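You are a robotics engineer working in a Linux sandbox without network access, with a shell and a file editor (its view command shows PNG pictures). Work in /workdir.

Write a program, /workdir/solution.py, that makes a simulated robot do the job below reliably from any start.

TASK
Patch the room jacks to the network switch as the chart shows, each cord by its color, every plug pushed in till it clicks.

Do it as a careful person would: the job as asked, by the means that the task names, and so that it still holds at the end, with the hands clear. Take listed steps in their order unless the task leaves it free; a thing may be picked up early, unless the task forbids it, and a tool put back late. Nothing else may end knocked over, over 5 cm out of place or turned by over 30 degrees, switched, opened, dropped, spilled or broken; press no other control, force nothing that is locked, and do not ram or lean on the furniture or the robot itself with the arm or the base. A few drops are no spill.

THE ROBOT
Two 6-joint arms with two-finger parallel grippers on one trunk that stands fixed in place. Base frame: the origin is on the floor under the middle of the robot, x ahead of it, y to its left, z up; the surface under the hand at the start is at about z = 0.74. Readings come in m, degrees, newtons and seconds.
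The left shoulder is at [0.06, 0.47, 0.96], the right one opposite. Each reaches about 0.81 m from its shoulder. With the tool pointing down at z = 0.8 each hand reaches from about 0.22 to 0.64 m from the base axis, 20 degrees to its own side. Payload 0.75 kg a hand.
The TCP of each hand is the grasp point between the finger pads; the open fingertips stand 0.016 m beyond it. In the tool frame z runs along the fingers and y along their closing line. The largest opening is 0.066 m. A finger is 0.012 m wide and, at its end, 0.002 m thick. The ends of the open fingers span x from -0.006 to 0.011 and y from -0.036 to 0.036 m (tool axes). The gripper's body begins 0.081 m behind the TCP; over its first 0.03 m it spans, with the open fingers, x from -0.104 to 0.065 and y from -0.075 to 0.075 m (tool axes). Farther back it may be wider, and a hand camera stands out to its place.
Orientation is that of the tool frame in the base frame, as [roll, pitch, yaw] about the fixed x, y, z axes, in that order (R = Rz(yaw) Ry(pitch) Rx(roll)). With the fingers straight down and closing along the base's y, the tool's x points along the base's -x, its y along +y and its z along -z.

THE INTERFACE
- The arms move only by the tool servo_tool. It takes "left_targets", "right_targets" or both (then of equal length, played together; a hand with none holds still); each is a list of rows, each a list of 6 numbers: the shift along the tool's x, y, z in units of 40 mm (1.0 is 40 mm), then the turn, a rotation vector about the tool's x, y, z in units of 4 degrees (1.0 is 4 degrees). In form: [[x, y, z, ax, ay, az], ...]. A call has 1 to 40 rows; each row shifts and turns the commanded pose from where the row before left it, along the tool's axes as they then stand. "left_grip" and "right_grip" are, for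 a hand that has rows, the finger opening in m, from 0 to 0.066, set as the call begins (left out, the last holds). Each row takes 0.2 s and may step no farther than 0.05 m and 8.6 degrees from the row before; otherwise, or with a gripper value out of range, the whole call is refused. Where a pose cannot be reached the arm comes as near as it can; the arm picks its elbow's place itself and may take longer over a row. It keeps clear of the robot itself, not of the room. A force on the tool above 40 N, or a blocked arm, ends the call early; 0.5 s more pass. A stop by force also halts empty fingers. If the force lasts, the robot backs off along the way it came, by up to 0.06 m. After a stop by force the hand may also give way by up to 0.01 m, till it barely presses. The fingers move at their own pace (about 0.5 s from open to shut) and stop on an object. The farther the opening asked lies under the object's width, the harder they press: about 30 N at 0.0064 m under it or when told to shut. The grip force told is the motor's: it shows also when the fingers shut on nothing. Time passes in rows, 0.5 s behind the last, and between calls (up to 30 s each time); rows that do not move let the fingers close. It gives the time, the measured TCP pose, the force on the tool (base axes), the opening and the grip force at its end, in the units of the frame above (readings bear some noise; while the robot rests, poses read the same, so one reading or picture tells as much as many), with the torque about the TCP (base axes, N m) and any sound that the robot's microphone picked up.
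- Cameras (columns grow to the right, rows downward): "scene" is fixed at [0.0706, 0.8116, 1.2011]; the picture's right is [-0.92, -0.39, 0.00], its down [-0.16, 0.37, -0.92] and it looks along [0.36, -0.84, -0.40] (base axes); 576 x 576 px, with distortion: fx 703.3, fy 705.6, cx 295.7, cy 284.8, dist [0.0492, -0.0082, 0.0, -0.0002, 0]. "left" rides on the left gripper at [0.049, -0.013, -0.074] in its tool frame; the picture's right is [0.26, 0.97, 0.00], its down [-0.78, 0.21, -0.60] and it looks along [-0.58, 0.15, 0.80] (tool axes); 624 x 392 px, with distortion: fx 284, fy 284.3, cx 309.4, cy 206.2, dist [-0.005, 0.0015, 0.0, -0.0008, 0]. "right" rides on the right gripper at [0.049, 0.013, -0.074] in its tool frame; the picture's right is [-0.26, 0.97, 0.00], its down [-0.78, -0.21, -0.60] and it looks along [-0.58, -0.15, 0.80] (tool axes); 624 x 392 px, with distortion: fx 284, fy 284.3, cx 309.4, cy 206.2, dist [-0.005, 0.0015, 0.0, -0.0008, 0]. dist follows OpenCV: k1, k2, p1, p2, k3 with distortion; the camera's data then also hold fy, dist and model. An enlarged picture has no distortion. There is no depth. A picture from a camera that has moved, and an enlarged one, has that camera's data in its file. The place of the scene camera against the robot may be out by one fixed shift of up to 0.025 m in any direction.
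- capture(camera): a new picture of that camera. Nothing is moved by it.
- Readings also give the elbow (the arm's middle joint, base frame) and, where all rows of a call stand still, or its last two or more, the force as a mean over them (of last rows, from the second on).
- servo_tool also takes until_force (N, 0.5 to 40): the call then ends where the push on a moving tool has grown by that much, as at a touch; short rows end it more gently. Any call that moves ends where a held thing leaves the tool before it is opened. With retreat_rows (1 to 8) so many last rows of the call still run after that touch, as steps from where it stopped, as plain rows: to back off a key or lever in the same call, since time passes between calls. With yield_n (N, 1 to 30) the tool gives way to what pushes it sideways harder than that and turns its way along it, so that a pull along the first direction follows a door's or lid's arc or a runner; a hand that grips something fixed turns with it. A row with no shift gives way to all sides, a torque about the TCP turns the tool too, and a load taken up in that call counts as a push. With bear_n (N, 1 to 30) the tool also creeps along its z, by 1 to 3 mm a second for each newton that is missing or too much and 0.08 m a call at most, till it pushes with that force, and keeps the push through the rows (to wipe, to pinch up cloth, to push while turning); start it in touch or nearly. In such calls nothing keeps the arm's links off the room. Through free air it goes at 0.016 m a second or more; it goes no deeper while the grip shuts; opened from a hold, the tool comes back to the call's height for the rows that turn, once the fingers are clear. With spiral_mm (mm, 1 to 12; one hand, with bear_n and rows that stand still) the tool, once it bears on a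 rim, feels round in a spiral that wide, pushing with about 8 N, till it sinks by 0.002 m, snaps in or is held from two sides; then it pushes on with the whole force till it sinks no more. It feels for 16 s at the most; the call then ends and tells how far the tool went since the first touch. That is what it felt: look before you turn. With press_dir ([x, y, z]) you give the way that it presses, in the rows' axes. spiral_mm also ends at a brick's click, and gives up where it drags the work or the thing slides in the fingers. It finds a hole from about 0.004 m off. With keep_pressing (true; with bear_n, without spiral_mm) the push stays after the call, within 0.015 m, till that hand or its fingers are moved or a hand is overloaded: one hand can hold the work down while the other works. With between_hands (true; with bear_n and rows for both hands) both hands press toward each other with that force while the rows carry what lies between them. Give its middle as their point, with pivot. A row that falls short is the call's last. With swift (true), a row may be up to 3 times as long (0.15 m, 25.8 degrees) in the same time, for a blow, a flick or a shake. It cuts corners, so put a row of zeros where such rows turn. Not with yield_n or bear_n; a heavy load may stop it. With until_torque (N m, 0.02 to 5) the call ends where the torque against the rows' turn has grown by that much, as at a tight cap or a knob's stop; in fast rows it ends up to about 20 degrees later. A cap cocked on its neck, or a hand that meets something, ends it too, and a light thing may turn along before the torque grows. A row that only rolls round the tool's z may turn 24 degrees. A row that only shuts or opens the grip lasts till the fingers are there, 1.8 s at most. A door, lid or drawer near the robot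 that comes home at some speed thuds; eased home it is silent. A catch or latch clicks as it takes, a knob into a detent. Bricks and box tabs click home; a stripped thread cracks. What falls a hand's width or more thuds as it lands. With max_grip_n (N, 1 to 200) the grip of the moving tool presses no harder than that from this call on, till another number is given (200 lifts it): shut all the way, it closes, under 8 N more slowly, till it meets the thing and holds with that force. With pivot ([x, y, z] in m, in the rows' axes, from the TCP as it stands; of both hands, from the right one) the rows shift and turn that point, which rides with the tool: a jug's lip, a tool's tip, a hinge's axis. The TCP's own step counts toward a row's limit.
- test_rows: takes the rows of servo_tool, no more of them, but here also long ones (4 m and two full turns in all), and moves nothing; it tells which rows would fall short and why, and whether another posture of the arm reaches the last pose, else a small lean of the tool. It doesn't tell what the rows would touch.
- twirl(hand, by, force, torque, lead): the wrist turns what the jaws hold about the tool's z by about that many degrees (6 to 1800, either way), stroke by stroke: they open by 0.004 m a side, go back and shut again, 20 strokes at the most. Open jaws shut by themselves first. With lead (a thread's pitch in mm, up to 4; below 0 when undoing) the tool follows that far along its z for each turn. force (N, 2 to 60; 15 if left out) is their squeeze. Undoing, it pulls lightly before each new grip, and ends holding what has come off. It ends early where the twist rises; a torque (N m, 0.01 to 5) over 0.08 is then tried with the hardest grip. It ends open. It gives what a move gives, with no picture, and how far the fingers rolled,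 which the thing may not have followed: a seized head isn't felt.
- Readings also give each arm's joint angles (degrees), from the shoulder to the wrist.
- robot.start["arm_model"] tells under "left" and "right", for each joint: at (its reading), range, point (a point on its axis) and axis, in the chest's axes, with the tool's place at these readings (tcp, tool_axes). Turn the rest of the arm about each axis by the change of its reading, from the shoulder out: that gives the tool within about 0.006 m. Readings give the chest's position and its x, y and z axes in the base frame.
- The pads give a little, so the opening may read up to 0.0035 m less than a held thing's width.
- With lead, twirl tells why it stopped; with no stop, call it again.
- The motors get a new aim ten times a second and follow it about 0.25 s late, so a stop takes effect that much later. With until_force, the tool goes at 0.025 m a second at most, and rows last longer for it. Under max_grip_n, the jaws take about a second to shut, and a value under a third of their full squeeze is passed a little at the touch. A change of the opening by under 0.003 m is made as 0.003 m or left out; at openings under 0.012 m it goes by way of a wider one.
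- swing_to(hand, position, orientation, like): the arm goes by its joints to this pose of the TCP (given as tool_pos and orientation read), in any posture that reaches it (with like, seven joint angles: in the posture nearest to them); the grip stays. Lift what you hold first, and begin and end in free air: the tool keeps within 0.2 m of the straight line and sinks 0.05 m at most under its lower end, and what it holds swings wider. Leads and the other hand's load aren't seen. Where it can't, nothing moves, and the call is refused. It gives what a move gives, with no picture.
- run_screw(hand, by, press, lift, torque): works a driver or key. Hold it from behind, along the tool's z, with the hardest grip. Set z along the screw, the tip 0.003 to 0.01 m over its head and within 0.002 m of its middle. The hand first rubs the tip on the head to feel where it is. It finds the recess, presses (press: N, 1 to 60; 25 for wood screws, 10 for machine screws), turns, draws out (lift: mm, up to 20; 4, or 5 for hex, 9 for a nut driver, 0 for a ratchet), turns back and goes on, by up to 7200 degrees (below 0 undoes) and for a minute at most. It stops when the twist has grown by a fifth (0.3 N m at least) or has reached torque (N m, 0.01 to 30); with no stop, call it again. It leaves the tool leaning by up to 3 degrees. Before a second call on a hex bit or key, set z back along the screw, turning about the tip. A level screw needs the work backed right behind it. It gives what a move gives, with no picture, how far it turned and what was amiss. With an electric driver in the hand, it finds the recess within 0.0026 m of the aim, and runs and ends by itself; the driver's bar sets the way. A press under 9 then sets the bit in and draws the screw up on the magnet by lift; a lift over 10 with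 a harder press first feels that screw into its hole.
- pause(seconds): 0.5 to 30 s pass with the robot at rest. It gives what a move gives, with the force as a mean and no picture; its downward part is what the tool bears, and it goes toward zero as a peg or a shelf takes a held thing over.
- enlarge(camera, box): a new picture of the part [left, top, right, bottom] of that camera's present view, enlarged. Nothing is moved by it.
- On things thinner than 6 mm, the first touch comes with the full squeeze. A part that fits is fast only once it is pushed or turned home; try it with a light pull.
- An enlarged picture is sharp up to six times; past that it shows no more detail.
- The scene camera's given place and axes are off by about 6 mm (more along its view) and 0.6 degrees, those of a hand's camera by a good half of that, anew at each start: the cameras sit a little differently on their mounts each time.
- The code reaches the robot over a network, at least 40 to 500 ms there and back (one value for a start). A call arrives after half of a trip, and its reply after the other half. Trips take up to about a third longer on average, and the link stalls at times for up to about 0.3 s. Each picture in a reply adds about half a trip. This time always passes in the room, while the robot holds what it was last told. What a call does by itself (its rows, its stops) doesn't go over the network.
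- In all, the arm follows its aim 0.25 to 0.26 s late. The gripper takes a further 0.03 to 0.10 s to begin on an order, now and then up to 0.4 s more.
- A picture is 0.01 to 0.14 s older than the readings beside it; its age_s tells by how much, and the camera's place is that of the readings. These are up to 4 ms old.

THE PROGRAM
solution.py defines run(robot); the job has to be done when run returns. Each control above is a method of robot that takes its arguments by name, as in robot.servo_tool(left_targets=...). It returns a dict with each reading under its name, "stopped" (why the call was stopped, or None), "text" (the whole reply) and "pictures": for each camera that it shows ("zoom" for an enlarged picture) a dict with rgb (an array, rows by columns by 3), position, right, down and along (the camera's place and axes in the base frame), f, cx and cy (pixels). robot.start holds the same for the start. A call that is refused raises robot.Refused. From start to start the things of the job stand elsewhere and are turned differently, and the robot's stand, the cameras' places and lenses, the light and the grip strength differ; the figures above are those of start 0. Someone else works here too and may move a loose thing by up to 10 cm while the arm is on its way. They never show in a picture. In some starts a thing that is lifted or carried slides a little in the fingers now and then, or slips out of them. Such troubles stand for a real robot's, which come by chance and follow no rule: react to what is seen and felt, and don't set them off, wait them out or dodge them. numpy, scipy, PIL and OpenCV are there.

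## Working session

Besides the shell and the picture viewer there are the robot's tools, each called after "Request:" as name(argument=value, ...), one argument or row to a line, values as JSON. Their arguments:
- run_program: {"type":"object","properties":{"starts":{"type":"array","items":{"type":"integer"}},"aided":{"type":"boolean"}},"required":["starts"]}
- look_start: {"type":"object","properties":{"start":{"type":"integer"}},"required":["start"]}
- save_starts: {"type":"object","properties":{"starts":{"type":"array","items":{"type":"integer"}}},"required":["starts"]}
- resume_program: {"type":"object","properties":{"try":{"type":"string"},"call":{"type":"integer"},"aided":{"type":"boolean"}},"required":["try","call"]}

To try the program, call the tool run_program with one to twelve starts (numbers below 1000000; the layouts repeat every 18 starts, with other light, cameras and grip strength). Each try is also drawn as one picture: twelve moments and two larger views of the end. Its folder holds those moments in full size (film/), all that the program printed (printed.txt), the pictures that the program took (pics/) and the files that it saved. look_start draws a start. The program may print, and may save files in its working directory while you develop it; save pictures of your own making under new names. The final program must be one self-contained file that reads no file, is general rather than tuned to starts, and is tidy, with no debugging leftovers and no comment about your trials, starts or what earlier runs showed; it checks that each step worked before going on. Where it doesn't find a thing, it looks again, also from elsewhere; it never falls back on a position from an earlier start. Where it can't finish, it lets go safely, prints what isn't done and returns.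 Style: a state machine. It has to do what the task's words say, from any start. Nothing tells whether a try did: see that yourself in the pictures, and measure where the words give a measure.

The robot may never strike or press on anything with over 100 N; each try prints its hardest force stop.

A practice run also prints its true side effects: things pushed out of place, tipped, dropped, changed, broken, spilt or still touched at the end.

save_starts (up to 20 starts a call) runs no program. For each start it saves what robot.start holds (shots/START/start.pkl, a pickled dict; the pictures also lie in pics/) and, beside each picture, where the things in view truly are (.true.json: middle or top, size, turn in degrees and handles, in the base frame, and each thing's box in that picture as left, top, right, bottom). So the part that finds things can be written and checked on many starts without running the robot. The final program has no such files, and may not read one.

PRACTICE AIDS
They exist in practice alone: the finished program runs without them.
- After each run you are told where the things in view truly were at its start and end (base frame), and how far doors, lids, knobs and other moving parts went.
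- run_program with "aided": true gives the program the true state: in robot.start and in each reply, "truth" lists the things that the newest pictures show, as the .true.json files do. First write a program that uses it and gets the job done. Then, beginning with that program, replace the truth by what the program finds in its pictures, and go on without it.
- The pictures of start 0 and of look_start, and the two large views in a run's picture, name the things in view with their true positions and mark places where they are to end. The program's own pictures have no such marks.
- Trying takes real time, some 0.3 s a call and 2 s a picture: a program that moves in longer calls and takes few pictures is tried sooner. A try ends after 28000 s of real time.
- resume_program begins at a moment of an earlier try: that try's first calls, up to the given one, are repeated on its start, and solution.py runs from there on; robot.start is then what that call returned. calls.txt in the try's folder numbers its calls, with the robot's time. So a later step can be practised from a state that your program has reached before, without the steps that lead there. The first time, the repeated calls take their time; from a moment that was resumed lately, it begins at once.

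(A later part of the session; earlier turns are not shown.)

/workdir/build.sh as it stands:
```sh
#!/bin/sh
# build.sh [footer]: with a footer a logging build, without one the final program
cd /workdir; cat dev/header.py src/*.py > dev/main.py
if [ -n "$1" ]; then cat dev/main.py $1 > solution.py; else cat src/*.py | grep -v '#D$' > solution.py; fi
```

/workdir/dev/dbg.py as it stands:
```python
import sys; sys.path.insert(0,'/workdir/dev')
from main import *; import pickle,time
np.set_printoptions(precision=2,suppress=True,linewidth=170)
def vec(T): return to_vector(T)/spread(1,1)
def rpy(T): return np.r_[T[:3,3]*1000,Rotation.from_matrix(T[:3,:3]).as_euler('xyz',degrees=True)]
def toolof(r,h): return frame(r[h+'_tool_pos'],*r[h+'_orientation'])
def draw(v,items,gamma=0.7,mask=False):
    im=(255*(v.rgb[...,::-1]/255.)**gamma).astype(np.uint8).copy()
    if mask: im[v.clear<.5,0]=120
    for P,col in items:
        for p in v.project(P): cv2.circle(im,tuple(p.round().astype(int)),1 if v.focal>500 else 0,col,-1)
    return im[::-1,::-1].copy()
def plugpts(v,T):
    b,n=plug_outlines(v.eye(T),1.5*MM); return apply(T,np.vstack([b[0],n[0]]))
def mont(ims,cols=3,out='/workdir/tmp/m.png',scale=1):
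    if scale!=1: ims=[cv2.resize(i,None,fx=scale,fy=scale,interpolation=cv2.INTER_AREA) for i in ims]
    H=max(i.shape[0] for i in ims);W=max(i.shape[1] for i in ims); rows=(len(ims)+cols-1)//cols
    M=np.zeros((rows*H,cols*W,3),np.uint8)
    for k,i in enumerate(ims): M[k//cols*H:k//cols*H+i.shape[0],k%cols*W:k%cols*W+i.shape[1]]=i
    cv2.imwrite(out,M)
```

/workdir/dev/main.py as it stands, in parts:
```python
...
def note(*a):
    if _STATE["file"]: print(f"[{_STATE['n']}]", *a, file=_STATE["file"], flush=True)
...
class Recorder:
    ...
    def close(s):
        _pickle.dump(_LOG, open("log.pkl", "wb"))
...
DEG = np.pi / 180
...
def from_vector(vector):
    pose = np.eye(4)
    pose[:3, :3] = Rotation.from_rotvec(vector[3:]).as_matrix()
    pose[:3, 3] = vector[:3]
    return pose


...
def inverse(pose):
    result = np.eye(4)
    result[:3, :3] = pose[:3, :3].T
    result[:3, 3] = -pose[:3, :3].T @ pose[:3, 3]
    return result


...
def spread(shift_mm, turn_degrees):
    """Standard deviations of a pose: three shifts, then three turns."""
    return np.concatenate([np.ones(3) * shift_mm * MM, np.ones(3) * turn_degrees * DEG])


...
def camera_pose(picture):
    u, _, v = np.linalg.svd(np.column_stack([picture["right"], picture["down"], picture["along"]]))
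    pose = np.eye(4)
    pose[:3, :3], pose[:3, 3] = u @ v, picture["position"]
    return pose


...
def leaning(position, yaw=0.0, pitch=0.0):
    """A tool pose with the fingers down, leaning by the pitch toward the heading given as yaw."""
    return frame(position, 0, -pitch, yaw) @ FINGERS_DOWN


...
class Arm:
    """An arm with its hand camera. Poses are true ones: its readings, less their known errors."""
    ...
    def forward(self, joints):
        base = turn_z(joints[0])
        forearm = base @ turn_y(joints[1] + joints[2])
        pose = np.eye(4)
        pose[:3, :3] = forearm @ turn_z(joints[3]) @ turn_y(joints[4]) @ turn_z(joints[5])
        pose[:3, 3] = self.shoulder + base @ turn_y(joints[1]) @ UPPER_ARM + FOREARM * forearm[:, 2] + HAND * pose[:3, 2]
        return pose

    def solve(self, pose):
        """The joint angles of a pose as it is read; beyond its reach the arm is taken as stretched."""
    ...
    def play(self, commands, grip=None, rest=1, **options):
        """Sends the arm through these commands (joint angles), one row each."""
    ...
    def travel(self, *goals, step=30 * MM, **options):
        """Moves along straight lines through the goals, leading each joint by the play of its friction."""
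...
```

```bash
cd /workdir && cut -c1-220 runs/007_start0/log.txt | head -120
```

```text
[3] rows [(6, False), (5, True)]
[3] panel [462.2 118.  791.5  -2.8  -0.5   1.7] 0.8519021739130435 627
[3]    calib misfit left [-1.7 -5.5 -0.4 -2.2  0.6  1.8]
[5]    settle [ 0.01 -0.17  0.14 -1.04 -0.08  1.  ] -> [-0.21 -0.15  0.04  0.53  0.06 -0.72] lag [-0.06 -1.18  0.58 -0.65 -0.22  0.43] [ 0.1  1.1 -1.3]
[6]    settle [-0.21 -0.15  0.04  0.53  0.06 -0.72] -> [-0.17 -0.12  0.02  0.02  0.11 -0.06] lag [-0.29 -1.31  0.56  0.14 -0.17 -0.18] [ 0.5  0.7 -0.8]
[7]    settle [-0.17 -0.12  0.02  0.02  0.11 -0.06] -> [-0.06 -0.13  0.04 -0.17  0.04  0.02] lag [-0.34 -1.43  0.58 -0.05  0.2  -0.1 ] [ 0.4  0.2 -0.6]
[8]    settle [-0.06 -0.13  0.04 -0.17  0.04  0.02] -> [ 0.14 -0.06  0.03  0.02 -0.34 -0.08] lag [-0.2  -1.5   0.57 -0.1  -0.18 -0.2 ] [-0.5  0.3 -0.3]
[9] see left [462.4 126.8 789.    0.3   0.6   1.4] 1.0 279
[9]    calib misfit left [ 1.7  1.5 -0.7  0.2 -0.6 -0.2]
[11]    settle [-0.25  0.16  0.18 -0.12 -0.11 -0.24] -> [-0.21 -0.05  0.25  1.21 -0.16 -1.03] lag [-0.33  0.6   0.57  1.09 -0.47 -1.18] [ 0.7  0.9 -0.1]
[12]    settle [-0.21 -0.05  0.25  1.21 -0.16 -1.03] -> [-0.17 -0.05  0.07 -0.61  0.11  0.56] lag [-0.5  -1.08  0.64  0.48 -0.37 -0.62] [1.6 0.3 0.3]
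[13]    settle [-0.17 -0.05  0.07 -0.61  0.11  0.56] -> [ 0.08 -0.04  0.02  0.51 -0.02 -0.58] lag [-0.42 -1.11  0.66  0.39  0.14 -0.46] [-0.8 -0.4 -0.5]
[14]    settle [ 0.08 -0.04  0.02  0.51 -0.02 -0.58] -> [-0.18  0.03 -0.11  0.33  0.09 -0.54] lag [-0.06 -1.08  0.52  0.72  0.25 -1.  ] [-0.2  1.3 -0.5]
[15] see left [460.5 124.2 789.8  -0.    0.6   0.4] 1.0 256
[15]    calib misfit left [-0.1  0.2  0.3 -0.1 -0.6 -0.1]
[16] travel miss [ 0.   0.2 -1.3] lag [-0.08 -1.46 -0.32 -0.5   0.04  0.57]
[17]    settle [ 0.07 -0.26  0.08 -0.35 -0.16  0.42] -> [ 0.09 -0.11  0.11 -0.26 -0.18  0.29] lag [ 0.21 -1.57  0.43 -0.77 -0.34  0.86] [ 0.3 -0.3 -0.1]
[18]    settle [ 0.09 -0.11  0.11 -0.26 -0.18  0.29] -> [-0.07 -0.    0.12  1.   -0.1  -0.87] lag [ 0.15 -1.57  0.55  0.24 -0.44 -0.01] [-0.2  0.3 -0.1]
[19]    settle [-0.07 -0.    0.12  1.   -0.1  -0.87] -> [-0.01  0.03  0.11  0.84 -0.2  -0.94] lag [-0.13 -1.53  0.66  1.07 -0.64 -1.06] [-0.2  0.3  0.2]
[20]    settle [-0.01  0.03  0.11  0.84 -0.2  -0.94] -> [-0.05 -0.02 -0.16 -1.2   0.45  1.27] lag [-0.17  0.31  0.5  -0.13 -0.19  0.21] [ 0.5 -0.6 -0.1]
[22] see left [461.6 123.9 789.9  -0.    0.4   0.4] 1.0 439
[22] VIS [-45.  114.5   4.6  -0.4  -0.6   0.1] READ [-44.5 114.4   4.8  -0.4  -0.3   0. ] F [ 2.3 -0.5  2.1]
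[23] travel miss [1.4 0.4 1.5] lag [-0.32  0.64 -0.19  0.52  0.04 -0.67]
[24]    settle [-0.17  0.14  0.21  0.67 -0.16 -0.82] -> [ 0.14  0.07  0.09 -1.05 -0.21  1.07] lag [-0.18  0.71  0.41 -0.53 -0.37  0.4 ] [ 1.3 -0.9  1.7]
[25]    settle [ 0.14  0.07  0.09 -1.05 -0.21  1.07] -> [-0.02  0.01 -0.05 -0.2   0.01  0.33] lag [ 0.1   0.72  0.35 -0.73 -0.35  0.72] [ 0.   0.3 -0.1]
[26]    settle [-0.02  0.01 -0.05 -0.2   0.01  0.33] -> [-0.09 -0.09  0.05  0.89  0.02 -0.73] lag [ 0.03  0.62 -0.27  0.17 -0.35 -0.01] [-0.6  0.6 -1.1]
[27]    settle [-0.09 -0.09  0.05  0.89  0.02 -0.73] -> [-0.14 -0.05  0.06  0.2   0.11 -0.6 ] lag [-0.26 -1.08  0.38  0.37 -0.25 -0.72] [ 0.5  0.3 -0.3]
[29] see left [461.6 124.3 789.7   0.1   0.4   0.4] 0.99 420
[29] VIS [-44.9 113.8   3.7   0.   -0.3  -0.2] READ [-44.6 114.1   3.8   0.1   0.1  -0.2] F [ 7.3 -7.2 -5.2]
[30] travel miss [0.9 0.8 1.2] lag [-0.03  0.69  0.42  0.49 -0.22 -0.54]
[31]    settle [-0.18  0.19  0.02  0.34 -0.02 -0.39] -> [-0.13 -0.04  0.03 -0.38 -0.06  0.39] lag [-0.25  0.64  0.43  0.1  -0.26 -0.16] [1.  0.9 0.1]
[32]    settle [-0.13 -0.04  0.03 -0.38 -0.06  0.39] -> [-0.02  0.04 -0.04  1.03  0.01 -1.07] lag [-0.27 -0.99  0.36  0.91 -0.19 -0.95] [-1.2  0.3 -0.6]
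[33]    settle [-0.02  0.04 -0.04  1.03  0.01 -1.07] -> [ 0.16  0.02 -0.17 -0.98  0.09  0.8 ] lag [-0.09  0.35  0.23 -0.07 -0.11 -0.15] [-0.4 -0.7  0.1]
[34]    settle [ 0.16  0.02 -0.17 -0.98  0.09  0.8 ] -> [ 0.13  0.    0.14  0.39 -0.39 -0.42] lag [ 0.25  0.33 -0.18  0.27 -0.23 -0.3 ] [-0.  -0.1  0.5]
[36] see left [461.2 124.1 789.6   0.    0.4   0.3] 0.96 408
[36] VIS [-41.6 118.    1.4   0.3  -0.4   0.2] READ [-41.4 118.2   1.3   0.3  -0.    0.1] F [-7.   5.7  2.6]
[37] travel miss [-0.1  0.6 -1.6] lag [-0.07 -1.52  0.62  0.28 -0.21 -0.38]
[38]    settle [ 0.08 -0.32  0.22  0.43 -0.41 -0.23] -> [ 0.04  0.07  0.08  0.66 -0.43 -0.74] lag [ 0.16 -1.44  0.7   0.93 -0.65 -0.89] [-0.1  0.9  0.5]
[39]    settle [ 0.04  0.07  0.08  0.66 -0.43 -0.74] -> [-0.2   0.18 -0.15 -0.18  0.22  0.04] lag [-0.04  0.51  0.55  0.75 -0.43 -0.85] [0.5 0.9 0.7]
[40]    settle [-0.2   0.18 -0.15 -0.18  0.22  0.04] -> [-0.09  0.11  0.01 -0.18 -0.21  1.14] lag [-0.21  0.62 -0.31 -0.3  -0.05  0.25] [1. 1. 1.]
[41]    settle [-0.09  0.11  0.01 -0.18 -0.21  1.14] -> [-0.02 -0.09  0.29  0.91 -0.21 -1.03] lag [-0.22  0.53 -0.03  0.61 -0.37 -0.78] [ 0.4 -0.2  0. ]
[43] see left [460.2 124.2 789.3  -0.    0.4  -0. ] 0.93 406
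[43] VIS [-48.6 112.8   3.5   0.2  -0.3   0.5] READ [-48.7 113.3   3.1   0.2   0.2   0.1] F [-7.4  5.8  5.1]
[44] travel miss [ 2.3 -0.3  1.9] lag [-0.28  0.58  0.81  0.82 -0.49 -1.08]
[45]    settle [-0.13  0.08  0.41  0.67 -0.29 -0.93] -> [ 0.08 -0.02 -0.13 -0.71 -0.11  0.57] lag [-0.2   0.55  0.68  0.11 -0.6  -0.51] [-0.2  0.4 -0.2]
[46]    settle [ 0.08 -0.02 -0.13 -0.71 -0.11  0.57] -> [-0.15 -0.05  0.16  0.61 -0.04 -0.76] lag [-0.03  0.53 -0.16  0.49 -0.64 -0.64] [ 0.7  0.5 -0.1]
[47]    settle [-0.15 -0.05  0.16  0.61 -0.04 -0.76] -> [-0.09 -0.03  0.18 -0.49  0.42  0.46] lag [-0.21 -1.06  0.5   0.01 -0.19 -0.18] [ 1.6 -1.9  0.7]
[48]    settle [-0.09 -0.03  0.18 -0.49  0.42  0.46] -> [-0.09 -0.05  0.19 -0.   -0.26 -0.33] lag [-0.29 -1.1   0.7  -0.12 -0.1  -0.21] [1.4 0.5 0.6]
[50] see left [461.5 124.2 789.8   0.    0.7   0.5] 1.0 440
[50] VIS [-51.1 115.2  -0.7   0.2  -0.8  -0. ] READ [-50.9 115.3  -0.2   0.3  -0.2   0. ] F [ 7.6 -5.3 -7.3]
[51] travel miss [1.8 2.  0.4] lag [-0.2  -1.16 -0.42 -0.47 -0.17 -0.07]
[52]    settle [-0.35  0.04 -0.02 -0.32  0.03 -0.22] -> [-0.28  0.    0.3   1.23  0.13 -1.33] lag [-0.49  0.33 -0.1   0.76 -0.07 -1.18] [1.3 0.  0.5]
[53]    settle [-0.28  0.    0.3   1.23  0.13 -1.33] -> [ 0.12  0.02  0.11 -1.02  0.02  1.22] lag [-0.37  0.35  0.43 -0.26  0.18  0.04] [ 1.3 -1.6  1.3]
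[54]    settle [ 0.12  0.02  0.11 -1.02  0.02  1.22] -> [-0.26  0.02 -0.02  0.23 -0.11 -0.55] lag [-0.14  0.35  0.41 -0.03  0.05 -0.43] [ 0.8  2.1 -0.1]
[55]    settle [-0.26  0.02 -0.02  0.23 -0.11 -0.55] -> [-0.27  0.01 -0.07  0.88 -0.03 -0.95] lag [-0.41  0.34  0.36  1.   -0.19 -1.39] [-0.3  2.2 -0.8]
[57] see left [461.1 124.2 789.9  -0.    0.6   0.4] 0.99 434
[57] VIS [-47.8 115.9   0.9   0.2  -0.2   0.3] READ [-47.8 116.    1.2   0.2   0.4   0.3] F [-0.3  0.8  1.6]
[58] creep 3s [-0.4 -0.1 -0.3]
[59] travel miss [ 0.5  1.7 -0.9] lag [ 0.06 -1.36  0.43 -0.05 -0.5  -0.02]
[60]    settle [-0.09 -0.16  0.03 -0.2  -0.3   0.13] -> [-0.12 -0.12 -0.01  0.45 -0.04  0.02] lag [-0.24 -1.48  0.39  0.33 -0.54 -0.13] [-0.3  1.2 -1.2]
[61]    settle [-0.12 -0.12 -0.01  0.45 -0.04  0.02] -> [-0.11 -0.    0.06  0.31  0.03 -0.6 ] lag [-0.35 -1.48  0.46  0.64 -0.47 -0.75] [0.4 0.3 0. ]
[62]    settle [-0.11 -0.    0.06  0.31  0.03 -0.6 ] -> [ 0.11  0.03  0.05 -0.68 -0.12  0.4 ] lag [-0.23 -1.45  0.51 -0.04 -0.62 -0.35] [ 0.7 -0.8  0.9]
[63]    settle [ 0.11  0.03  0.05 -0.68 -0.12  0.4 ] -> [-0.2   0.05 -0.03  0.96  0.34 -1.26] lag [-0.08  0.38  0.48  0.84 -0.28 -1.14] [-0.4  0.2 -0.4]
[65] see left [461.7 124.2 789.8   0.    0.4   0.5] 1.0 438
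[65] VIS [-44.8 118.8   2.   -0.1  -0.   -0.3] READ [-44.6 118.8   2.2  -0.1   0.4  -0.2] F [ 3.4 -4.3  2.4]
[66] travel miss [0.6 1.  2.7] lag [-0.18  0.9  -0.35  0.55 -0.29 -0.45]
[67]    settle [-0.03  0.4   0.05  0.7  -0.49 -0.6 ] -> [ 0.01 -0.17  0.1   0.26 -0.41 -0.33] lag [-0.17  0.72  0.42  0.82 -0.71 -0.77] [-0.   1.3 -0.9]
[68]    settle [ 0.01 -0.17  0.1   0.26 -0.41 -0.33] -> [-0.01 -0.15  0.05 -1.11  0.13  1.1 ] lag [-0.19 -1.18  0.47 -0.3  -0.57  0.32] [ 1.2 -0.5 -0.1]
[69]    settle [-0.01 -0.15  0.05 -1.11  0.13  1.1 ] -> [-0.01 -0.16  0.08  0.99 -0.26 -0.99] lag [-0.19 -1.34  0.55  0.69 -0.1  -0.67] [-0.9  1.  -1.5]
[70]    settle [-0.01 -0.16  0.08  0.99 -0.26 -0.99] -> [ 0.16 -0.14  0.07 -0.33 -0.22  0.17] lag [-0.02 -1.47  0.62  0.36 -0.38 -0.5 ] [-0.1 -0.3 -0.4]
[72] see left [461.5 124.  789.7   0.    0.3   0.4] 0.99 415
[72] VIS [-41.6 113.1   3.6   0.2  -0.4  -0.1] READ [-41.4 113.1   3.6   0.3  -0.1  -0.1] F [ 7.3 -7.3 -7.7]
[73] travel miss [ 2.5 -0.7  2.9] lag [ 0.11  0.67  0.81  0.54 -0.58 -0.53]
[74]    settle [-0.04  0.17  0.41  0.39 -0.38 -0.38] -> [-0.04 -0.08  0.08  0.4   0.09 -0.34] lag [-0.16  0.59  0.89  0.94 -0.49 -0.86] [-0.1 -0.2 -0.5]
[75]    settle [-0.04 -0.08  0.08  0.4   0.09 -0.34] -> [-0.02 -0.08 -0.28 -0.24  0.    0.13] lag [-0.18 -1.11  0.61  0.7   0.16 -0.74] [-1.4  1.6 -1.6]
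[76]    settle [-0.02 -0.08 -0.28 -0.24  0.    0.13] -> [-0.   -0.04  0.3   1.08 -0.45 -0.33] lag [-0.16 -1.15 -0.02  0.96 -0.29 -1.2 ] [0.5 0.4 0.4]
[77]    settle [-0.   -0.04  0.3   1.08 -0.45 -0.33] -> [ 0.01  0.    0.31 -0.32 -0.03  0.32] lag [-0.15 -1.14  0.63  0.64 -0.32 -0.87] [ 2.  -1.5  1.6]
[79] see left [461.5 124.3 789.8   0.    0.4   0.5] 0.99 427
[79] VIS [-40.8 113.9   2.2  -0.3  -0.7   0.1] READ [-40.6 114.2   2.3  -0.2  -0.4   0.1] F [ 7.  -9.2 -8. ]
[80] travel miss [ 1.4  1.7 -1.2] lag [-0.33 -1.49  0.5  -0.76 -0.    0.5 ]
[81]    settle [-0.18 -0.29  0.1  -0.61 -0.2   0.35] -> [ 0.11 -0.08  0.08  0.77 -0.21 -0.46] lag [-0.22 -1.57  0.58  0.01 -0.37  0.04] [-1.  -0.  -0.7]
[82]    settle [ 0.11 -0.08  0.08  0.77 -0.21 -0.46] -> [-0.02  0.11  0.01  0.14 -0.01 -0.31] lag [ 0.1  -1.45  0.59  0.26 -0.39 -0.43] [ 0.2 -0.   0.8]
[83]    settle [-0.02  0.11  0.01  0.14 -0.01 -0.31] -> [-0.11  0.14 -0.12 -0.18  0.12  0.38] lag [ 0.01  0.47  0.46  0.08 -0.25 -0.05] [0.2 0.6 0.6]
[84]    settle [-0.11  0.14 -0.12 -0.18  0.12  0.38] -> [-0.11  0.11  0.07  0.5  -0.09 -0.21] lag [-0.23  0.58 -0.25  0.38  0.07 -0.09] [0.5 0.5 0.8]
[86] see left [461.1 124.3 789.8   0.    0.5   0.3] 0.96 420
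[86] VIS [-47.6 114.2   4.2  -0.2  -0.5   0.6] READ [-47.6 114.5   4.4  -0.2   0.1   0.5] F [-7.6  8.3  3.6]
[87] travel miss [1.1 0.1 1.6] lag [-0.1   0.63  0.39 -0.72 -0.43  0.7 ]
[88]    settle [ 0.05  0.13 -0.01 -0.87 -0.23  0.85] -> [-0.02 -0.1   0.07  0.72 -0.18 -0.6 ] lag [ 0.1   0.53  0.47 -0.01 -0.61  0.1 ] [-0.5  0.7 -0.9]
[89]    settle [-0.02 -0.1   0.07  0.72 -0.18 -0.6 ] -> [-0.23 -0.05 -0.03 -0.42  0.28  0.28] lag [-0.11 -1.08  0.44 -0.3  -0.33  0.16] [ 1.   0.6 -0.3]
[90]    settle [-0.23 -0.05 -0.03 -0.42  0.28  0.28] -> [-0.16 -0.07 -0.05  0.03 -0.16 -0.15] lag [-0.28 -1.14  0.42 -0.28  0.    0.  ] [ 0.3  1.9 -0.7]
[91]    settle [-0.16 -0.07 -0.05  0.03 -0.16 -0.15] -> [ 0.04 -0.06  0.24  0.66 -0.35 -0.57] lag [-0.24 -1.2  -0.08  0.35 -0.51 -0.42] [0.4 0.  0.2]
[93] see left [461.  124.4 789.9  -0.    0.5   0.2] 0.95 414
[93] VIS [-48.2 114.3   2.5   0.2  -0.4   0.5] READ [-48.  114.8   2.8   0.2   0.1   0.3] F [-2.   2.5 -5.6]
[94] travel miss [1.8 0.1 1.2] lag [ 0.01 -1.19 -0.02  0.65 -0.49 -0.61]
[95]    settle [-0.14  0.01  0.38  0.8  -0.29 -0.76] -> [-0.16  0.07  0.39 -0.23 -0.08 -0.04] lag [-0.28 -1.14  0.71  0.42 -0.56 -0.65] [ 3.2 -0.8  2.3]
[96]    settle [-0.16  0.07  0.39 -0.23 -0.08 -0.04] -> [-0.1   0.04 -0.21 -0.04  0.25  0.5 ] lag [-0.38  0.37  0.49 -0.16 -0.32 -0.11] [-0.7  0.7 -0.7]
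[97]    settle [-0.1   0.04 -0.21 -0.04  0.25  0.5 ] -> [ 0.18  0.02 -0.01  0.02 -0.16  0.01] lag [-0.2   0.39 -0.33 -0.1  -0.    0.13] [-0.7 -0.6  0.2]
[98]    settle [ 0.18  0.02 -0.01  0.02 -0.16  0.01] -> [-0.   -0.01  0.01 -0.79 -0.12  0.43] lag [ 0.12  0.36 -0.31 -0.91 -0.28  0.55] [1.  0.2 0.6]
[100] see left [461.3 124.1 789.6   0.    0.3   0.4] 0.97 411
[100] VIS [-42.8 116.2   4.8   0.2  -0.6  -0.1] READ [-42.7 116.3   4.6   0.2  -0.3  -0.1] F [-6.8  4.   4.9]
[101] creep 3s [ 1.  -0.3  0.4]
[102] travel miss [ 1.5  0.7 -0.2] lag [-0.37 -1.31  0.45 -0.72 -0.11  0.44]
[103]    settle [-0.22 -0.11  0.05 -0.57  0.15  0.59] -> [ 0.   -0.08  0.03  0.91 -0.02 -0.84] lag [-0.37 -1.39  0.48  0.19  0.14 -0.4 ] [-1.   0.2 -1.1]
[104]    settle [ 0.   -0.08  0.03  0.91 -0.02 -0.84] -> [ 0.15 -0.01 -0.04 -0.43 -0.09  0.51] lag [-0.22 -1.41  0.41 -0.25  0.07  0.11] [-0.3 -0.5  0.1]
[105]    settle [ 0.15 -0.01 -0.04 -0.43 -0.09  0.51] -> [-0.17  0.02 -0.11  0.04 -0.02 -0.26] lag [-0.05 -1.38  0.34 -0.21 -0.18 -0.14] [ 0.1  1.6 -0.4]
[106]    settle [-0.17  0.02 -0.11  0.04 -0.02 -0.26] -> [-0.01  0.04  0.47  0.92 -0.16 -0.71] lag [-0.13 -1.35  0.15  0.67 -0.32 -0.59] [ 1.7 -1.6  1.7]
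[108] see left [461.2 124.4 789.7   0.    0.4   0.4] 0.96 408
[108] VIS [-44.5 113.3   5.5  -0.2  -0.5   0.4] READ [-44.4 113.7   5.5  -0.2  -0.    0.3] F [-0.2  2.2 -5.7]
[109] travel miss [2.2 0.4 2. ] lag [-0.07  0.68 -0.29 -0.11 -0.2  -0.11]
[110]    settle [-0.22  0.18  0.11 -0.26  0.   -0.26] -> [-0.05 -0.21  0.11 -0.28  0.06  0.23] lag [-0.17  0.47  0.43 -0.4  -0.14  0.38] [ 0.6 -0.1 -0.9]
[111]    settle [-0.05 -0.21  0.11 -0.28  0.06  0.23] -> [-0.02 -0.14  0.11  1.23 -0.02 -0.98] lag [-0.18 -1.17  0.54  0.83 -0.22 -0.83] [-1.   0.1 -1.3]
[112]    settle [-0.02 -0.14  0.11  1.23 -0.02 -0.98] -> [-0.08 -0.14 -0.05 -0.97  0.08  0.69] lag [-0.24 -1.31  0.49 -0.14 -0.12 -0.15] [ 0.8  0.5 -0.6]
[113]    settle [-0.08 -0.14 -0.05 -0.97  0.08  0.69] -> [-0.01 -0.11  0.27  0.67 -0.33 -0.79] lag [-0.25 -1.41 -0.05  0.52 -0.17 -0.67] [ 0.6  0.2 -0. ]
[115] see left [461.1 124.6 789.7   0.    0.3   0.4] 0.96 406
[115] VIS [-43.3 113.7   4.5   0.2  -0.2   0.2] READ [-43.3 114.3   4.5   0.3   0.1   0.1] F [-2.3  1.8 -7.4]
[116] travel miss [ 3.2 -0.5  1.8] lag [-0.   -1.23  0.8  -0.22 -0.33 -0.2 ]
[117]    settle [-0.15 -0.03  0.4  -0.37 -0.13 -0.05] -> [-0.13 -0.03 -0.03  0.94 -0.1  -0.89] lag [-0.25 -1.26  0.77  0.73 -0.44 -1.04] [-0.8  1.5 -1. ]
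[118]    settle [-0.13 -0.03 -0.03  0.94 -0.1  -0.89] -> [ 0.03  0.01 -0.13 -0.1   0.04  0.3 ] lag [-0.22 -1.25  0.66  0.63 -0.39 -0.74] [-0.7  0.3 -0.4]
[119]    settle [ 0.03  0.01 -0.13 -0.1   0.04  0.3 ] -> [ 0.09  0.03  0.27  0.8  -0.09 -0.79] lag [-0.15 -1.23 -0.05  0.68 -0.53 -0.67] [ 0.3 -1.5  0.8]
[120]    settle [ 0.09  0.03  0.27  0.8  -0.09 -0.79] -> [ 0.05  0.04  0.2  -0.74  0.07  0.6 ] lag [ 0.17  0.37  0.52 -0.06 -0.46 -0.07] [ 1.8 -1.7  1.7]
```

```bash
cd /workdir && cat > dev/replay.py <<'E'
import sys; sys.path.insert(0,'/workdir/dev')
from dbg import *
import main, glob, json
def load(run):
    d=glob.glob(f'/workdir/runs/{run}*')[0]; L=pickle.load(open(d+'/log.pkl','rb'))
    return d,L
def pic(d,e,cam=None):
    n,_,_,r=e; cam=cam or list(r['pictures'])[0]; p=dict(r['pictures'][cam]); p['rgb']=cv2.imread(f'{d}/pics/{n:03d}_{cam}.png')[...,::-1].copy(); return p
class Fake:
    def __init__(s,d,L):
        s.start=dict(L[0][3]); s.start['pictures']={c:pic(d,L[0],c) for c in ('left','right')}
E
cat > tmp/t13.py <<'E'
import sys; sys.path.insert(0,'dev')
from replay import *
d,L=load('007'); A=Arm(Fake(d,L),'left'); st=L[0][3]
cmd=toolof(st,'left'); nom=inverse(cmd)@camera_pose(st['pictures']['left'])
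for n,name,k,r in L[1:75]:
    if name=='servo_tool' and 'left_targets' in k:
        for row in k['left_targets']: cmd=cmd@from_vector(np.array(row)*spread(40,4))
        q=np.array(r['left_joint angles'])[[0,1,3,4,5,6]]*[-1,1,1,-1,1,-1]; T=toolof(r,'left')
        print(n,'q',q,'ik-q',A.solve(T)/DEG-q,'fk-T',vec(inverse(T)@A.forward(q*DEG)),'cmd-q',A.solve(cmd)/DEG-q)
    if name=='capture':
        C=camera_pose(r['pictures']['left'])@inverse(nom); print('      cam-T',vec(inverse(T)@C),'cam-fk',vec(inverse(A.forward(q*DEG))@C))
E
python3 tmp/t13.py | cut -c1-230 | sed -n 8,70p
```

```text
      cam-T [-0.73 -0.1  -0.58 -0.02 -0.   -0.03] cam-fk [-0.84 -0.25 -0.9  -0.04 -0.05  0.05]
10 q [ -42.    23.3  121.7   62.1   21.9 -100.7] ik-q [-0.03 -0.05  0.08  0.15  0.03 -0.26] fk-T [-0.19 -0.17  0.26  0.02  0.03  0.08] cmd-q [-0.13  0.6  -0.14  0.17 -0.29 -0.65]
11 q [ -42.    23.5  121.7   60.9   21.9 -100.1] ik-q [-0.07 -0.04  0.01  0.01  0.07 -0.07] fk-T [-0.08  0.23  0.35  0.02  0.03  0.01] cmd-q [-0.4   0.56  0.58  1.1  -0.4  -1.25]
12 q [ -42.1   23.5  121.9   62.8   21.7 -101.8] ik-q [-0.01 -0.05 -0.01 -0.06  0.01  0.04] fk-T [ 0.2   0.17  0.27 -0.03  0.02  0.03] cmd-q [-0.51 -1.13  0.63  0.42 -0.36 -0.58]
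13 q [ -42.3   23.5  121.9   61.5   21.7 -100.4] ik-q [-0.06 -0.06  0.04  0.12  0.13 -0.21] fk-T [ 0.11 -0.13  0.39  0.08  0.08  0.06] cmd-q [-0.48 -1.17  0.69  0.5   0.27 -0.68]
14 q [ -42.1   23.5  122.    61.9   21.7 -100.7] ik-q [-0.   -0.13  0.07 -0.11  0.02  0.04] fk-T [ 0.1  -0.17  0.6  -0.01  0.    0.08] cmd-q [-0.06 -1.21  0.59  0.61  0.27 -0.96]
      cam-T [-0.69 -0.09 -0.55 -0.09 -0.03 -0.01] cam-fk [-0.79  0.08 -1.15 -0.08 -0.04 -0.09]
16 q [-42.3  23.4 121.7  60.8  22.1 -99.9] ik-q [-0.01 -0.08  0.07  0.12  0.05 -0.11] fk-T [ 0.12 -0.22  0.37  0.02  0.06 -0.01] cmd-q [-0.09 -1.54 -0.26 -0.38  0.08  0.46]
17 q [-42.3  23.2 121.7  60.6  22.2 -99.6] ik-q [-0.04 -0.03  0.04  0.23 -0.04 -0.29] fk-T [ 0.07  0.27  0.2  -0.06  0.08  0.04] cmd-q [ 0.18 -1.6   0.46 -0.53 -0.38  0.57]
18 q [-42.2  23.1 121.7  59.7  22.1 -98.7] ik-q [ 0.02 -0.04  0.02 -0.13 -0.02 -0.02] fk-T [-0.04 -0.13  0.13 -0.01 -0.04  0.17] cmd-q [ 0.17 -1.6   0.57  0.1  -0.46 -0.04]
19 q [-42.2  23.1 121.7  59.6  22.  -98.5] ik-q [-0.03 -0.07  0.04  0.13  0.18 -0.16] fk-T [ 0.29 -0.45  0.38  0.14  0.1   0.02] cmd-q [-0.16 -1.6   0.69  1.21 -0.46 -1.21]
20 q [ -42.2   23.1  122.    61.7   21.5 -100.7] ik-q [ 0.01 -0.02  0.01  0.07  0.04 -0.16] fk-T [ 0.21 -0.13  0.09  0.02  0.04  0.1 ] cmd-q [-0.16  0.29  0.5  -0.06 -0.15  0.05]
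      cam-T [-0.51 -0.01 -0.4  -0.06  0.06  0.02] cam-fk [-0.72  0.12 -0.49 -0.08  0.01 -0.09]
23 q [-42.3  23.2 121.4  60.   22.2 -99. ] ik-q [ 0.07 -0.05  0.07 -0.01 -0.01 -0.01] fk-T [ 0.11 -0.62  0.08  0.04 -0.01  0.07] cmd-q [-0.25  0.59 -0.13  0.51  0.04 -0.68]
24 q [ -42.5   23.3  121.5   61.6   22.2 -100.8] ik-q [-0.04 -0.08  0.08  0.1   0.04 -0.1 ] fk-T [-0.09 -0.14  0.43  0.02  0.04 -0.03] cmd-q [-0.22  0.63  0.49 -0.43 -0.32  0.3 ]
25 q [ -42.4   23.3  121.7   60.8   22.  -100.1] ik-q [ 0.02 -0.02  0.03  0.05  0.02 -0.05] fk-T [ 0.08 -0.29  0.03  0.03  0.02  0.02] cmd-q [ 0.12  0.7   0.38 -0.67 -0.33  0.67]
26 q [-42.3  23.4 121.6  59.7  21.9 -99. ] ik-q [-0.01 -0.02  0.03  0.06  0.12 -0.1 ] fk-T [ 0.05 -0.45  0.09  0.11  0.04  0.03] cmd-q [ 0.02  0.6  -0.25  0.23 -0.23 -0.1 ]
27 q [-42.3  23.4 121.6  60.4  21.9 -99.2] ik-q [ 0.04 -0.06  0.01  0.05  0.02 -0.03] fk-T [ 0.48 -0.22  0.23  0.01  0.06  0.03] cmd-q [-0.22 -1.14  0.39  0.42 -0.23 -0.75]
      cam-T [-0.54 -0.34 -0.39 -0.03  0.01 -0.02] cam-fk [-1.02 -0.11 -0.62 -0.03 -0.05 -0.05]
30 q [ -41.3   23.7  121.7   61.7   21.3 -100.1] ik-q [ 0.04 -0.1   0.03 -0.    0.01  0.02] fk-T [ 0.52 -0.17  0.44 -0.02  0.06  0.03] cmd-q [ 0.    0.58  0.45  0.48 -0.21 -0.52]
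31 q [ -41.3   23.8  121.7   62.1   21.3 -100.5] ik-q [-0.02  0.03  0.02  0.32  0.05 -0.36] fk-T [ 0.06 -0.17 -0.12  0.05  0.09  0.03] cmd-q [-0.27  0.67  0.45  0.42 -0.21 -0.51]
32 q [-41.5  23.8 121.8  61.1  21.3 -99.5] ik-q [ 0.07 -0.05 -0.01 -0.09 -0.02  0.1 ] fk-T [ 0.51 -0.16  0.16 -0.03  0.01  0.07] cmd-q [-0.2  -1.05  0.35  0.81 -0.21 -0.85]
33 q [ -41.6   23.8  121.8   62.8   21.3 -101. ] ik-q [-0.   -0.04  0.12  0.21 -0.1  -0.27] fk-T [-0.38 -0.11  0.12 -0.06  0.    0.04] cmd-q [-0.1   0.31  0.35  0.14 -0.21 -0.42]
34 q [-41.6  23.8 121.5  61.4  21.7 -99.8] ik-q [ 0.03 -0.02  0.1   0.24 -0.02 -0.25] fk-T [-0.21 -0.54 -0.05  0.03  0.02  0.02] cmd-q [ 0.27  0.31 -0.07  0.51 -0.25 -0.55]
      cam-T [-0.64 -0.22 -0.47 -0.08  0.06 -0.03] cam-fk [-0.43  0.32 -0.42 -0.11  0.03 -0.05]
37 q [ -42.9   23.5  122.    60.9   22.5 -100.8] ik-q [-0.08 -0.06  0.11  0.27 -0.04 -0.26] fk-T [-0.34  0.21  0.36 -0.06  0.06 -0.07] cmd-q [-0.15 -1.58  0.73  0.55 -0.25 -0.64]
38 q [ -42.9   23.1  122.3   61.    22.4 -100.6] ik-q [-0.03 -0.05 -0.05 -0.06  0.08  0.05] fk-T [0.46 0.28 0.38 0.01 0.06 0.01] cmd-q [ 0.12 -1.5   0.65  0.87 -0.57 -0.84]
39 q [ -42.7   23.1  122.4   61.8   21.9 -101.3] ik-q [ 0.   -0.16  0.08 -0.02 -0.07 -0.03] fk-T [ 0.26  0.13  0.74 -0.11  0.03  0.08] cmd-q [-0.04  0.35  0.63  0.73 -0.5  -0.88]
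40 q [ -42.7   23.1  122.2   61.5   22.2 -102.1] ik-q [-0.11 -0.09  0.11  0.28  0.06 -0.33] fk-T [-0.28  0.09  0.56  0.    0.09 -0.03] cmd-q [-0.32  0.53 -0.19 -0.02  0.01 -0.08]
41 q [ -42.9   23.3  122.    60.7   22.3 -100.2] ik-q [ 0.02 -0.09  0.04 -0.01 -0.04 -0.06] fk-T [ 0.25 -0.02  0.39 -0.05  0.02  0.11] cmd-q [-0.2   0.44  0.01  0.6  -0.41 -0.84]
      cam-T [-0.93 -0.45 -0.6  -0.02 -0.15 -0.13] cam-fk [-1.18 -0.42 -0.98  0.03 -0.17 -0.24]
44 q [ -43.    23.4  122.6   62.8   22.  -102.5] ik-q [ 0.02 -0.06  0.05  0.27 -0.02 -0.37] fk-T [ 0.44 -0.07  0.25 -0.04  0.11  0.14] cmd-q [-0.26  0.51  0.86  1.09 -0.51 -1.45]
45 q [ -43.2   23.5  123.1   64.2   21.8 -104.1] ik-q [ 0.01 -0.06  0.09  0.25 -0.   -0.27] fk-T [ 0.08 -0.3   0.22 -0.    0.07  0.04] cmd-q [-0.19  0.49  0.77  0.36 -0.6  -0.79]
46 q [ -42.9   23.5  122.9   63.1   21.7 -102.9] ik-q [-0.06 -0.04 -0.    0.03  0.03 -0.14] fk-T [ 0.06  0.34  0.32 -0.02  0.04  0.08] cmd-q [-0.09  0.49 -0.16  0.52 -0.61 -0.78]
47 q [ -43.    23.5  122.8   64.    21.3 -104. ] ik-q [-0.03 -0.06  0.08  0.22 -0.03 -0.27] fk-T [-0.03  0.04  0.28 -0.05  0.06  0.03] cmd-q [-0.23 -1.12  0.58  0.23 -0.21 -0.45]
48 q [ -43.    23.5  122.9   63.7   21.9 -103.4] ik-q [-0.03 -0.04 -0.03  0.04  0.05 -0.07] fk-T [ 0.44  0.29  0.29 -0.02  0.08  0.04] cmd-q [-0.32 -1.14  0.66 -0.08 -0.05 -0.28]
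      cam-T [-0.53 -0.28 -0.61 -0.01  0.03  0.02] cam-fk [-0.97 -0.57 -0.9   0.01 -0.05 -0.02]
51 q [ -42.3   23.4  122.    61.8   21.9 -100.7] ik-q [-0.03 -0.02  0.12  0.29 -0.02 -0.37] fk-T [-0.41 -0.23  0.07  0.    0.03  0.04] cmd-q [-0.23 -1.18 -0.3  -0.18 -0.19 -0.44]
52 q [-42.3  23.4 121.8  60.4  21.7 -99.7] ik-q [-0.1   0.01 -0.    0.14  0.08 -0.26] fk-T [-0.22  0.33  0.14  0.03  0.06  0.04] cmd-q [-0.59  0.35 -0.1   0.91  0.01 -1.44]
53 q [ -42.8   23.5  121.9   62.7   22.  -102.4] ik-q [-0.   -0.11  0.09  0.1  -0.11 -0.11] fk-T [ 0.03  0.18  0.48 -0.12  0.02  0.02] cmd-q [-0.37  0.25  0.52 -0.17  0.07 -0.07]
54 q [ -42.4   23.5  122.    61.4   22.  -100.5] ik-q [-0.02 -0.1   0.12  0.14  0.02 -0.24] fk-T [-0.14 -0.32  0.47  0.01  0.04  0.08] cmd-q [-0.16  0.25  0.53  0.11  0.07 -0.67]
55 q [ -42.4   23.5  122.1   60.7   22.  -100.1] ik-q [-0.02 -0.09  0.07  0.19 -0.06 -0.24] fk-T [ 0.2   0.21  0.45 -0.1   0.08  0.05] cmd-q [-0.43  0.25  0.43  1.19 -0.25 -1.62]
      cam-T [-0.63 -0.3  -0.29 -0.08  0.05 -0.02] cam-fk [-0.83 -0.51 -0.74  0.01 -0.03 -0.07]
59 q [ -41.6   23.5  122.1   61.9   21.7 -100.4] ik-q [-0.02 -0.09  0.12  0.21  0.04 -0.29] fk-T [-0.09 -0.38  0.4   0.03  0.06  0.07] cmd-q [ 0.04 -1.45  0.55  0.16 -0.46 -0.32]
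60 q [ -41.6   23.4  122.2   61.2   21.5 -100.3] ik-q [ 0.01 -0.04  0.06  0.26 -0.02 -0.29] fk-T [ 0.16 -0.16  0.11 -0.02  0.07  0.05] cmd-q [-0.23 -1.51  0.45  0.59 -0.57 -0.42]
61 q [ -41.6   23.3  122.2   61.6   21.4 -100. ] ik-q [-0.   -0.05 -0.01  0.    0.    0.03] fk-T [ 0.33  0.15  0.26 -0.03  0.04 -0.01] cmd-q [-0.35 -1.53  0.45  0.64 -0.47 -0.72]
62 q [ -41.8   23.2  122.2   62.7   21.4 -100.9] ik-q [-0.02  0.02 -0.01 -0.11  0.15 -0.07] fk-T [-0.18 -0.41 -0.04  0.15 -0.02  0.15] cmd-q [-0.26 -1.43  0.5  -0.15 -0.47 -0.41]
63 q [-41.5  23.2 122.3  61.   21.  -99.2] ik-q [-0.01 -0.01 -0.03 -0.05  0.1  -0.11] fk-T [ 0.16 -0.15  0.07  0.08  0.02  0.16] cmd-q [-0.09  0.38  0.46  0.79 -0.18 -1.25]
      cam-T [-0.68 -0.17 -0.4   0.   -0.    0.04] cam-fk [-0.84 -0.02 -0.47 -0.08 -0.02 -0.11]
66 q [-42.   23.3 120.8  59.1  22.5 -98. ] ik-q [ 0.   -0.05  0.12  0.18  0.01 -0.17] fk-T [-0.24 -0.54  0.13  0.05  0.02 -0.02] cmd-q [-0.18  0.85 -0.23  0.73 -0.28 -0.62]
67 q [-42.   23.9 120.8  59.6  22.4 -98.3] ik-q [-0.03 -0.08  0.06  0.12  0.04 -0.14] fk-T [ 0.08 -0.06  0.43  0.    0.06  0.01] cmd-q [-0.21  0.64  0.49  0.94 -0.67 -0.91]
68 q [-42.   23.9 120.8  60.9  21.9 -99.5] ik-q [-0.02 -0.11  0.12  0.2  -0.01 -0.36] fk-T [ 0.01 -0.18  0.49 -0.03  0.06  0.17] cmd-q [-0.21 -1.28  0.59 -0.1  -0.58 -0.04]
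69 q [-42.   23.8 120.8  58.8  22.2 -97.5] ik-q [-0.02  0.01  0.08  0.2   0.09 -0.27] fk-T [-0.37 -0.59 -0.09  0.12  0.02  0.05] cmd-q [-0.21 -1.33  0.64  0.89 -0.02 -0.94]
70 q [-42.1  23.8 120.9  60.1  22.2 -98.7] ik-q [-0.08 -0.02 -0.    0.22  0.05 -0.24] fk-T [ 0.12  0.44  0.26 -0.02  0.1  -0.03] cmd-q [-0.11 -1.49  0.62  0.58 -0.34 -0.74]
      cam-T [-0.78 -0.09 -0.43 -0.05  0.06  0.03] cam-fk [-0.89 -0.53 -0.69 -0.02 -0.04  0.05]
73 q [ -41.9   23.8  121.1   61.2   22.  -100. ] ik-q [ 0.04 -0.08  0.05  0.2  -0.07 -0.24] fk-T [ 0.49 -0.06  0.27 -0.08  0.08  0.1 ] cmd-q [ 0.15  0.59  0.86  0.74 -0.65 -0.76]
74 q [ -41.9   24.   121.5   61.4   21.4 -100.3] ik-q [ 0.04 -0.03 -0.01 -0.    0.06  0.02] fk-T [ 0.42 -0.33  0.08  0.05  0.04  0.03] cmd-q [-0.12  0.56  0.88  0.94 -0.43 -0.84]
```

```bash
cd /workdir && cat > dev/e2.py <<'E'

def run(robot):
    robot = Recorder(robot)
    try:
        arms = L, R = [Arm(robot, n) for n in ('left', 'right')]
        R.travel(leaning((0.28, -0.38, 1.0)))
        L.travel(leaning((0.40, 0.2, 0.86), 0, 30))
        q0 = L.joints.copy(); c0 = L.command.copy()
        def show(tag): note(tag, 'cmd', (L.command - q0) / DEG, 'q', (L.joints - q0) / DEG, 'F', L.force)
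        for k in range(5): L.play([L.command]); show('zero')
        for j, step in ((0, .08), (1, .25), (2, .15), (3, .15), (4, .1)):
            for s in [1] * 7 + [-1] * 14 + [1] * 7:
                c = L.command.copy(); c[j] += s * step * DEG; L.play([c]); show(f'j{j}')
    finally: robot.close()
E
./build.sh dev/e2.py
```

```text
(no output)
```

Request:
run_program(
  starts=[0],
  aided=true,
)

```text
start 0: the program ran to its end; ended at 164 s after 147 calls; force stops 0; side effects: none; picture: runs/008_start0/film.png
truly, at the start (base frame, m): blue patch cord middle [0.338, -0.068, 0.743]; blue plug middle [0.263, 0.029, 0.746], turned 21.0 degrees; blue plug middle [0.306, 0.053, 0.746], turned 24.0 degrees; red patch cord middle [0.307, 0.31, 0.744]; red plug middle [0.361, 0.202, 0.746], turned -141.0 degrees; red plug middle [0.399, 0.222, 0.746], turned -143.0 degrees; green patch cord middle [0.352, -0.078, 0.746]; green plug middle [0.389, 0.04, 0.747], turned -29.0 degrees; green plug middle [0.431, 0.019, 0.747], turned -29.0 degrees; yellow patch cord middle [0.256, 0.265, 0.743]; yellow plug middle [0.247, 0.138, 0.746], turned -176.0 degrees; yellow plug middle [0.293, 0.148, 0.746], turned -170.0 degrees; beige star tile middle [0.37, -0.285, 0.745], turned -89.0 degrees; black and red corner tile middle [0.46, -0.285, 0.745], turned -88.0 degrees; black border strip middle [0.285, -0.315, 0.747], turned -90.0 degrees; plain red tile middle [0.55, -0.285, 0.745], turned -2.0 degrees
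truly, at the end (base frame, m): blue patch cord middle [0.338, -0.068, 0.743]; blue plug middle [0.263, 0.029, 0.746], turned 21.0 degrees; blue plug middle [0.306, 0.053, 0.746], turned 24.0 degrees; red patch cord middle [0.307, 0.31, 0.744]; red plug middle [0.361, 0.202, 0.746], turned -141.0 degrees; red plug middle [0.399, 0.222, 0.746], turned -143.0 degrees; green patch cord middle [0.352, -0.078, 0.746]; green plug middle [0.389, 0.04, 0.747], turned -29.0 degrees; green plug middle [0.431, 0.019, 0.747], turned -29.0 degrees; yellow patch cord middle [0.256, 0.265, 0.743]; yellow plug middle [0.247, 0.138, 0.746], turned -176.0 degrees; yellow plug middle [0.293, 0.148, 0.746], turned -170.0 degrees; green tile spacer middle [0.295, -0.428, 0.753], turned -90.0 degrees; black border strip middle [0.285, -0.315, 0.747], turned -90.0 degrees; green tile spacer middle [0.295, -0.481, 0.753], turned -90.0 degrees; plain red tile middle [0.37, -0.37, 0.745], turned -3.0 degrees
```

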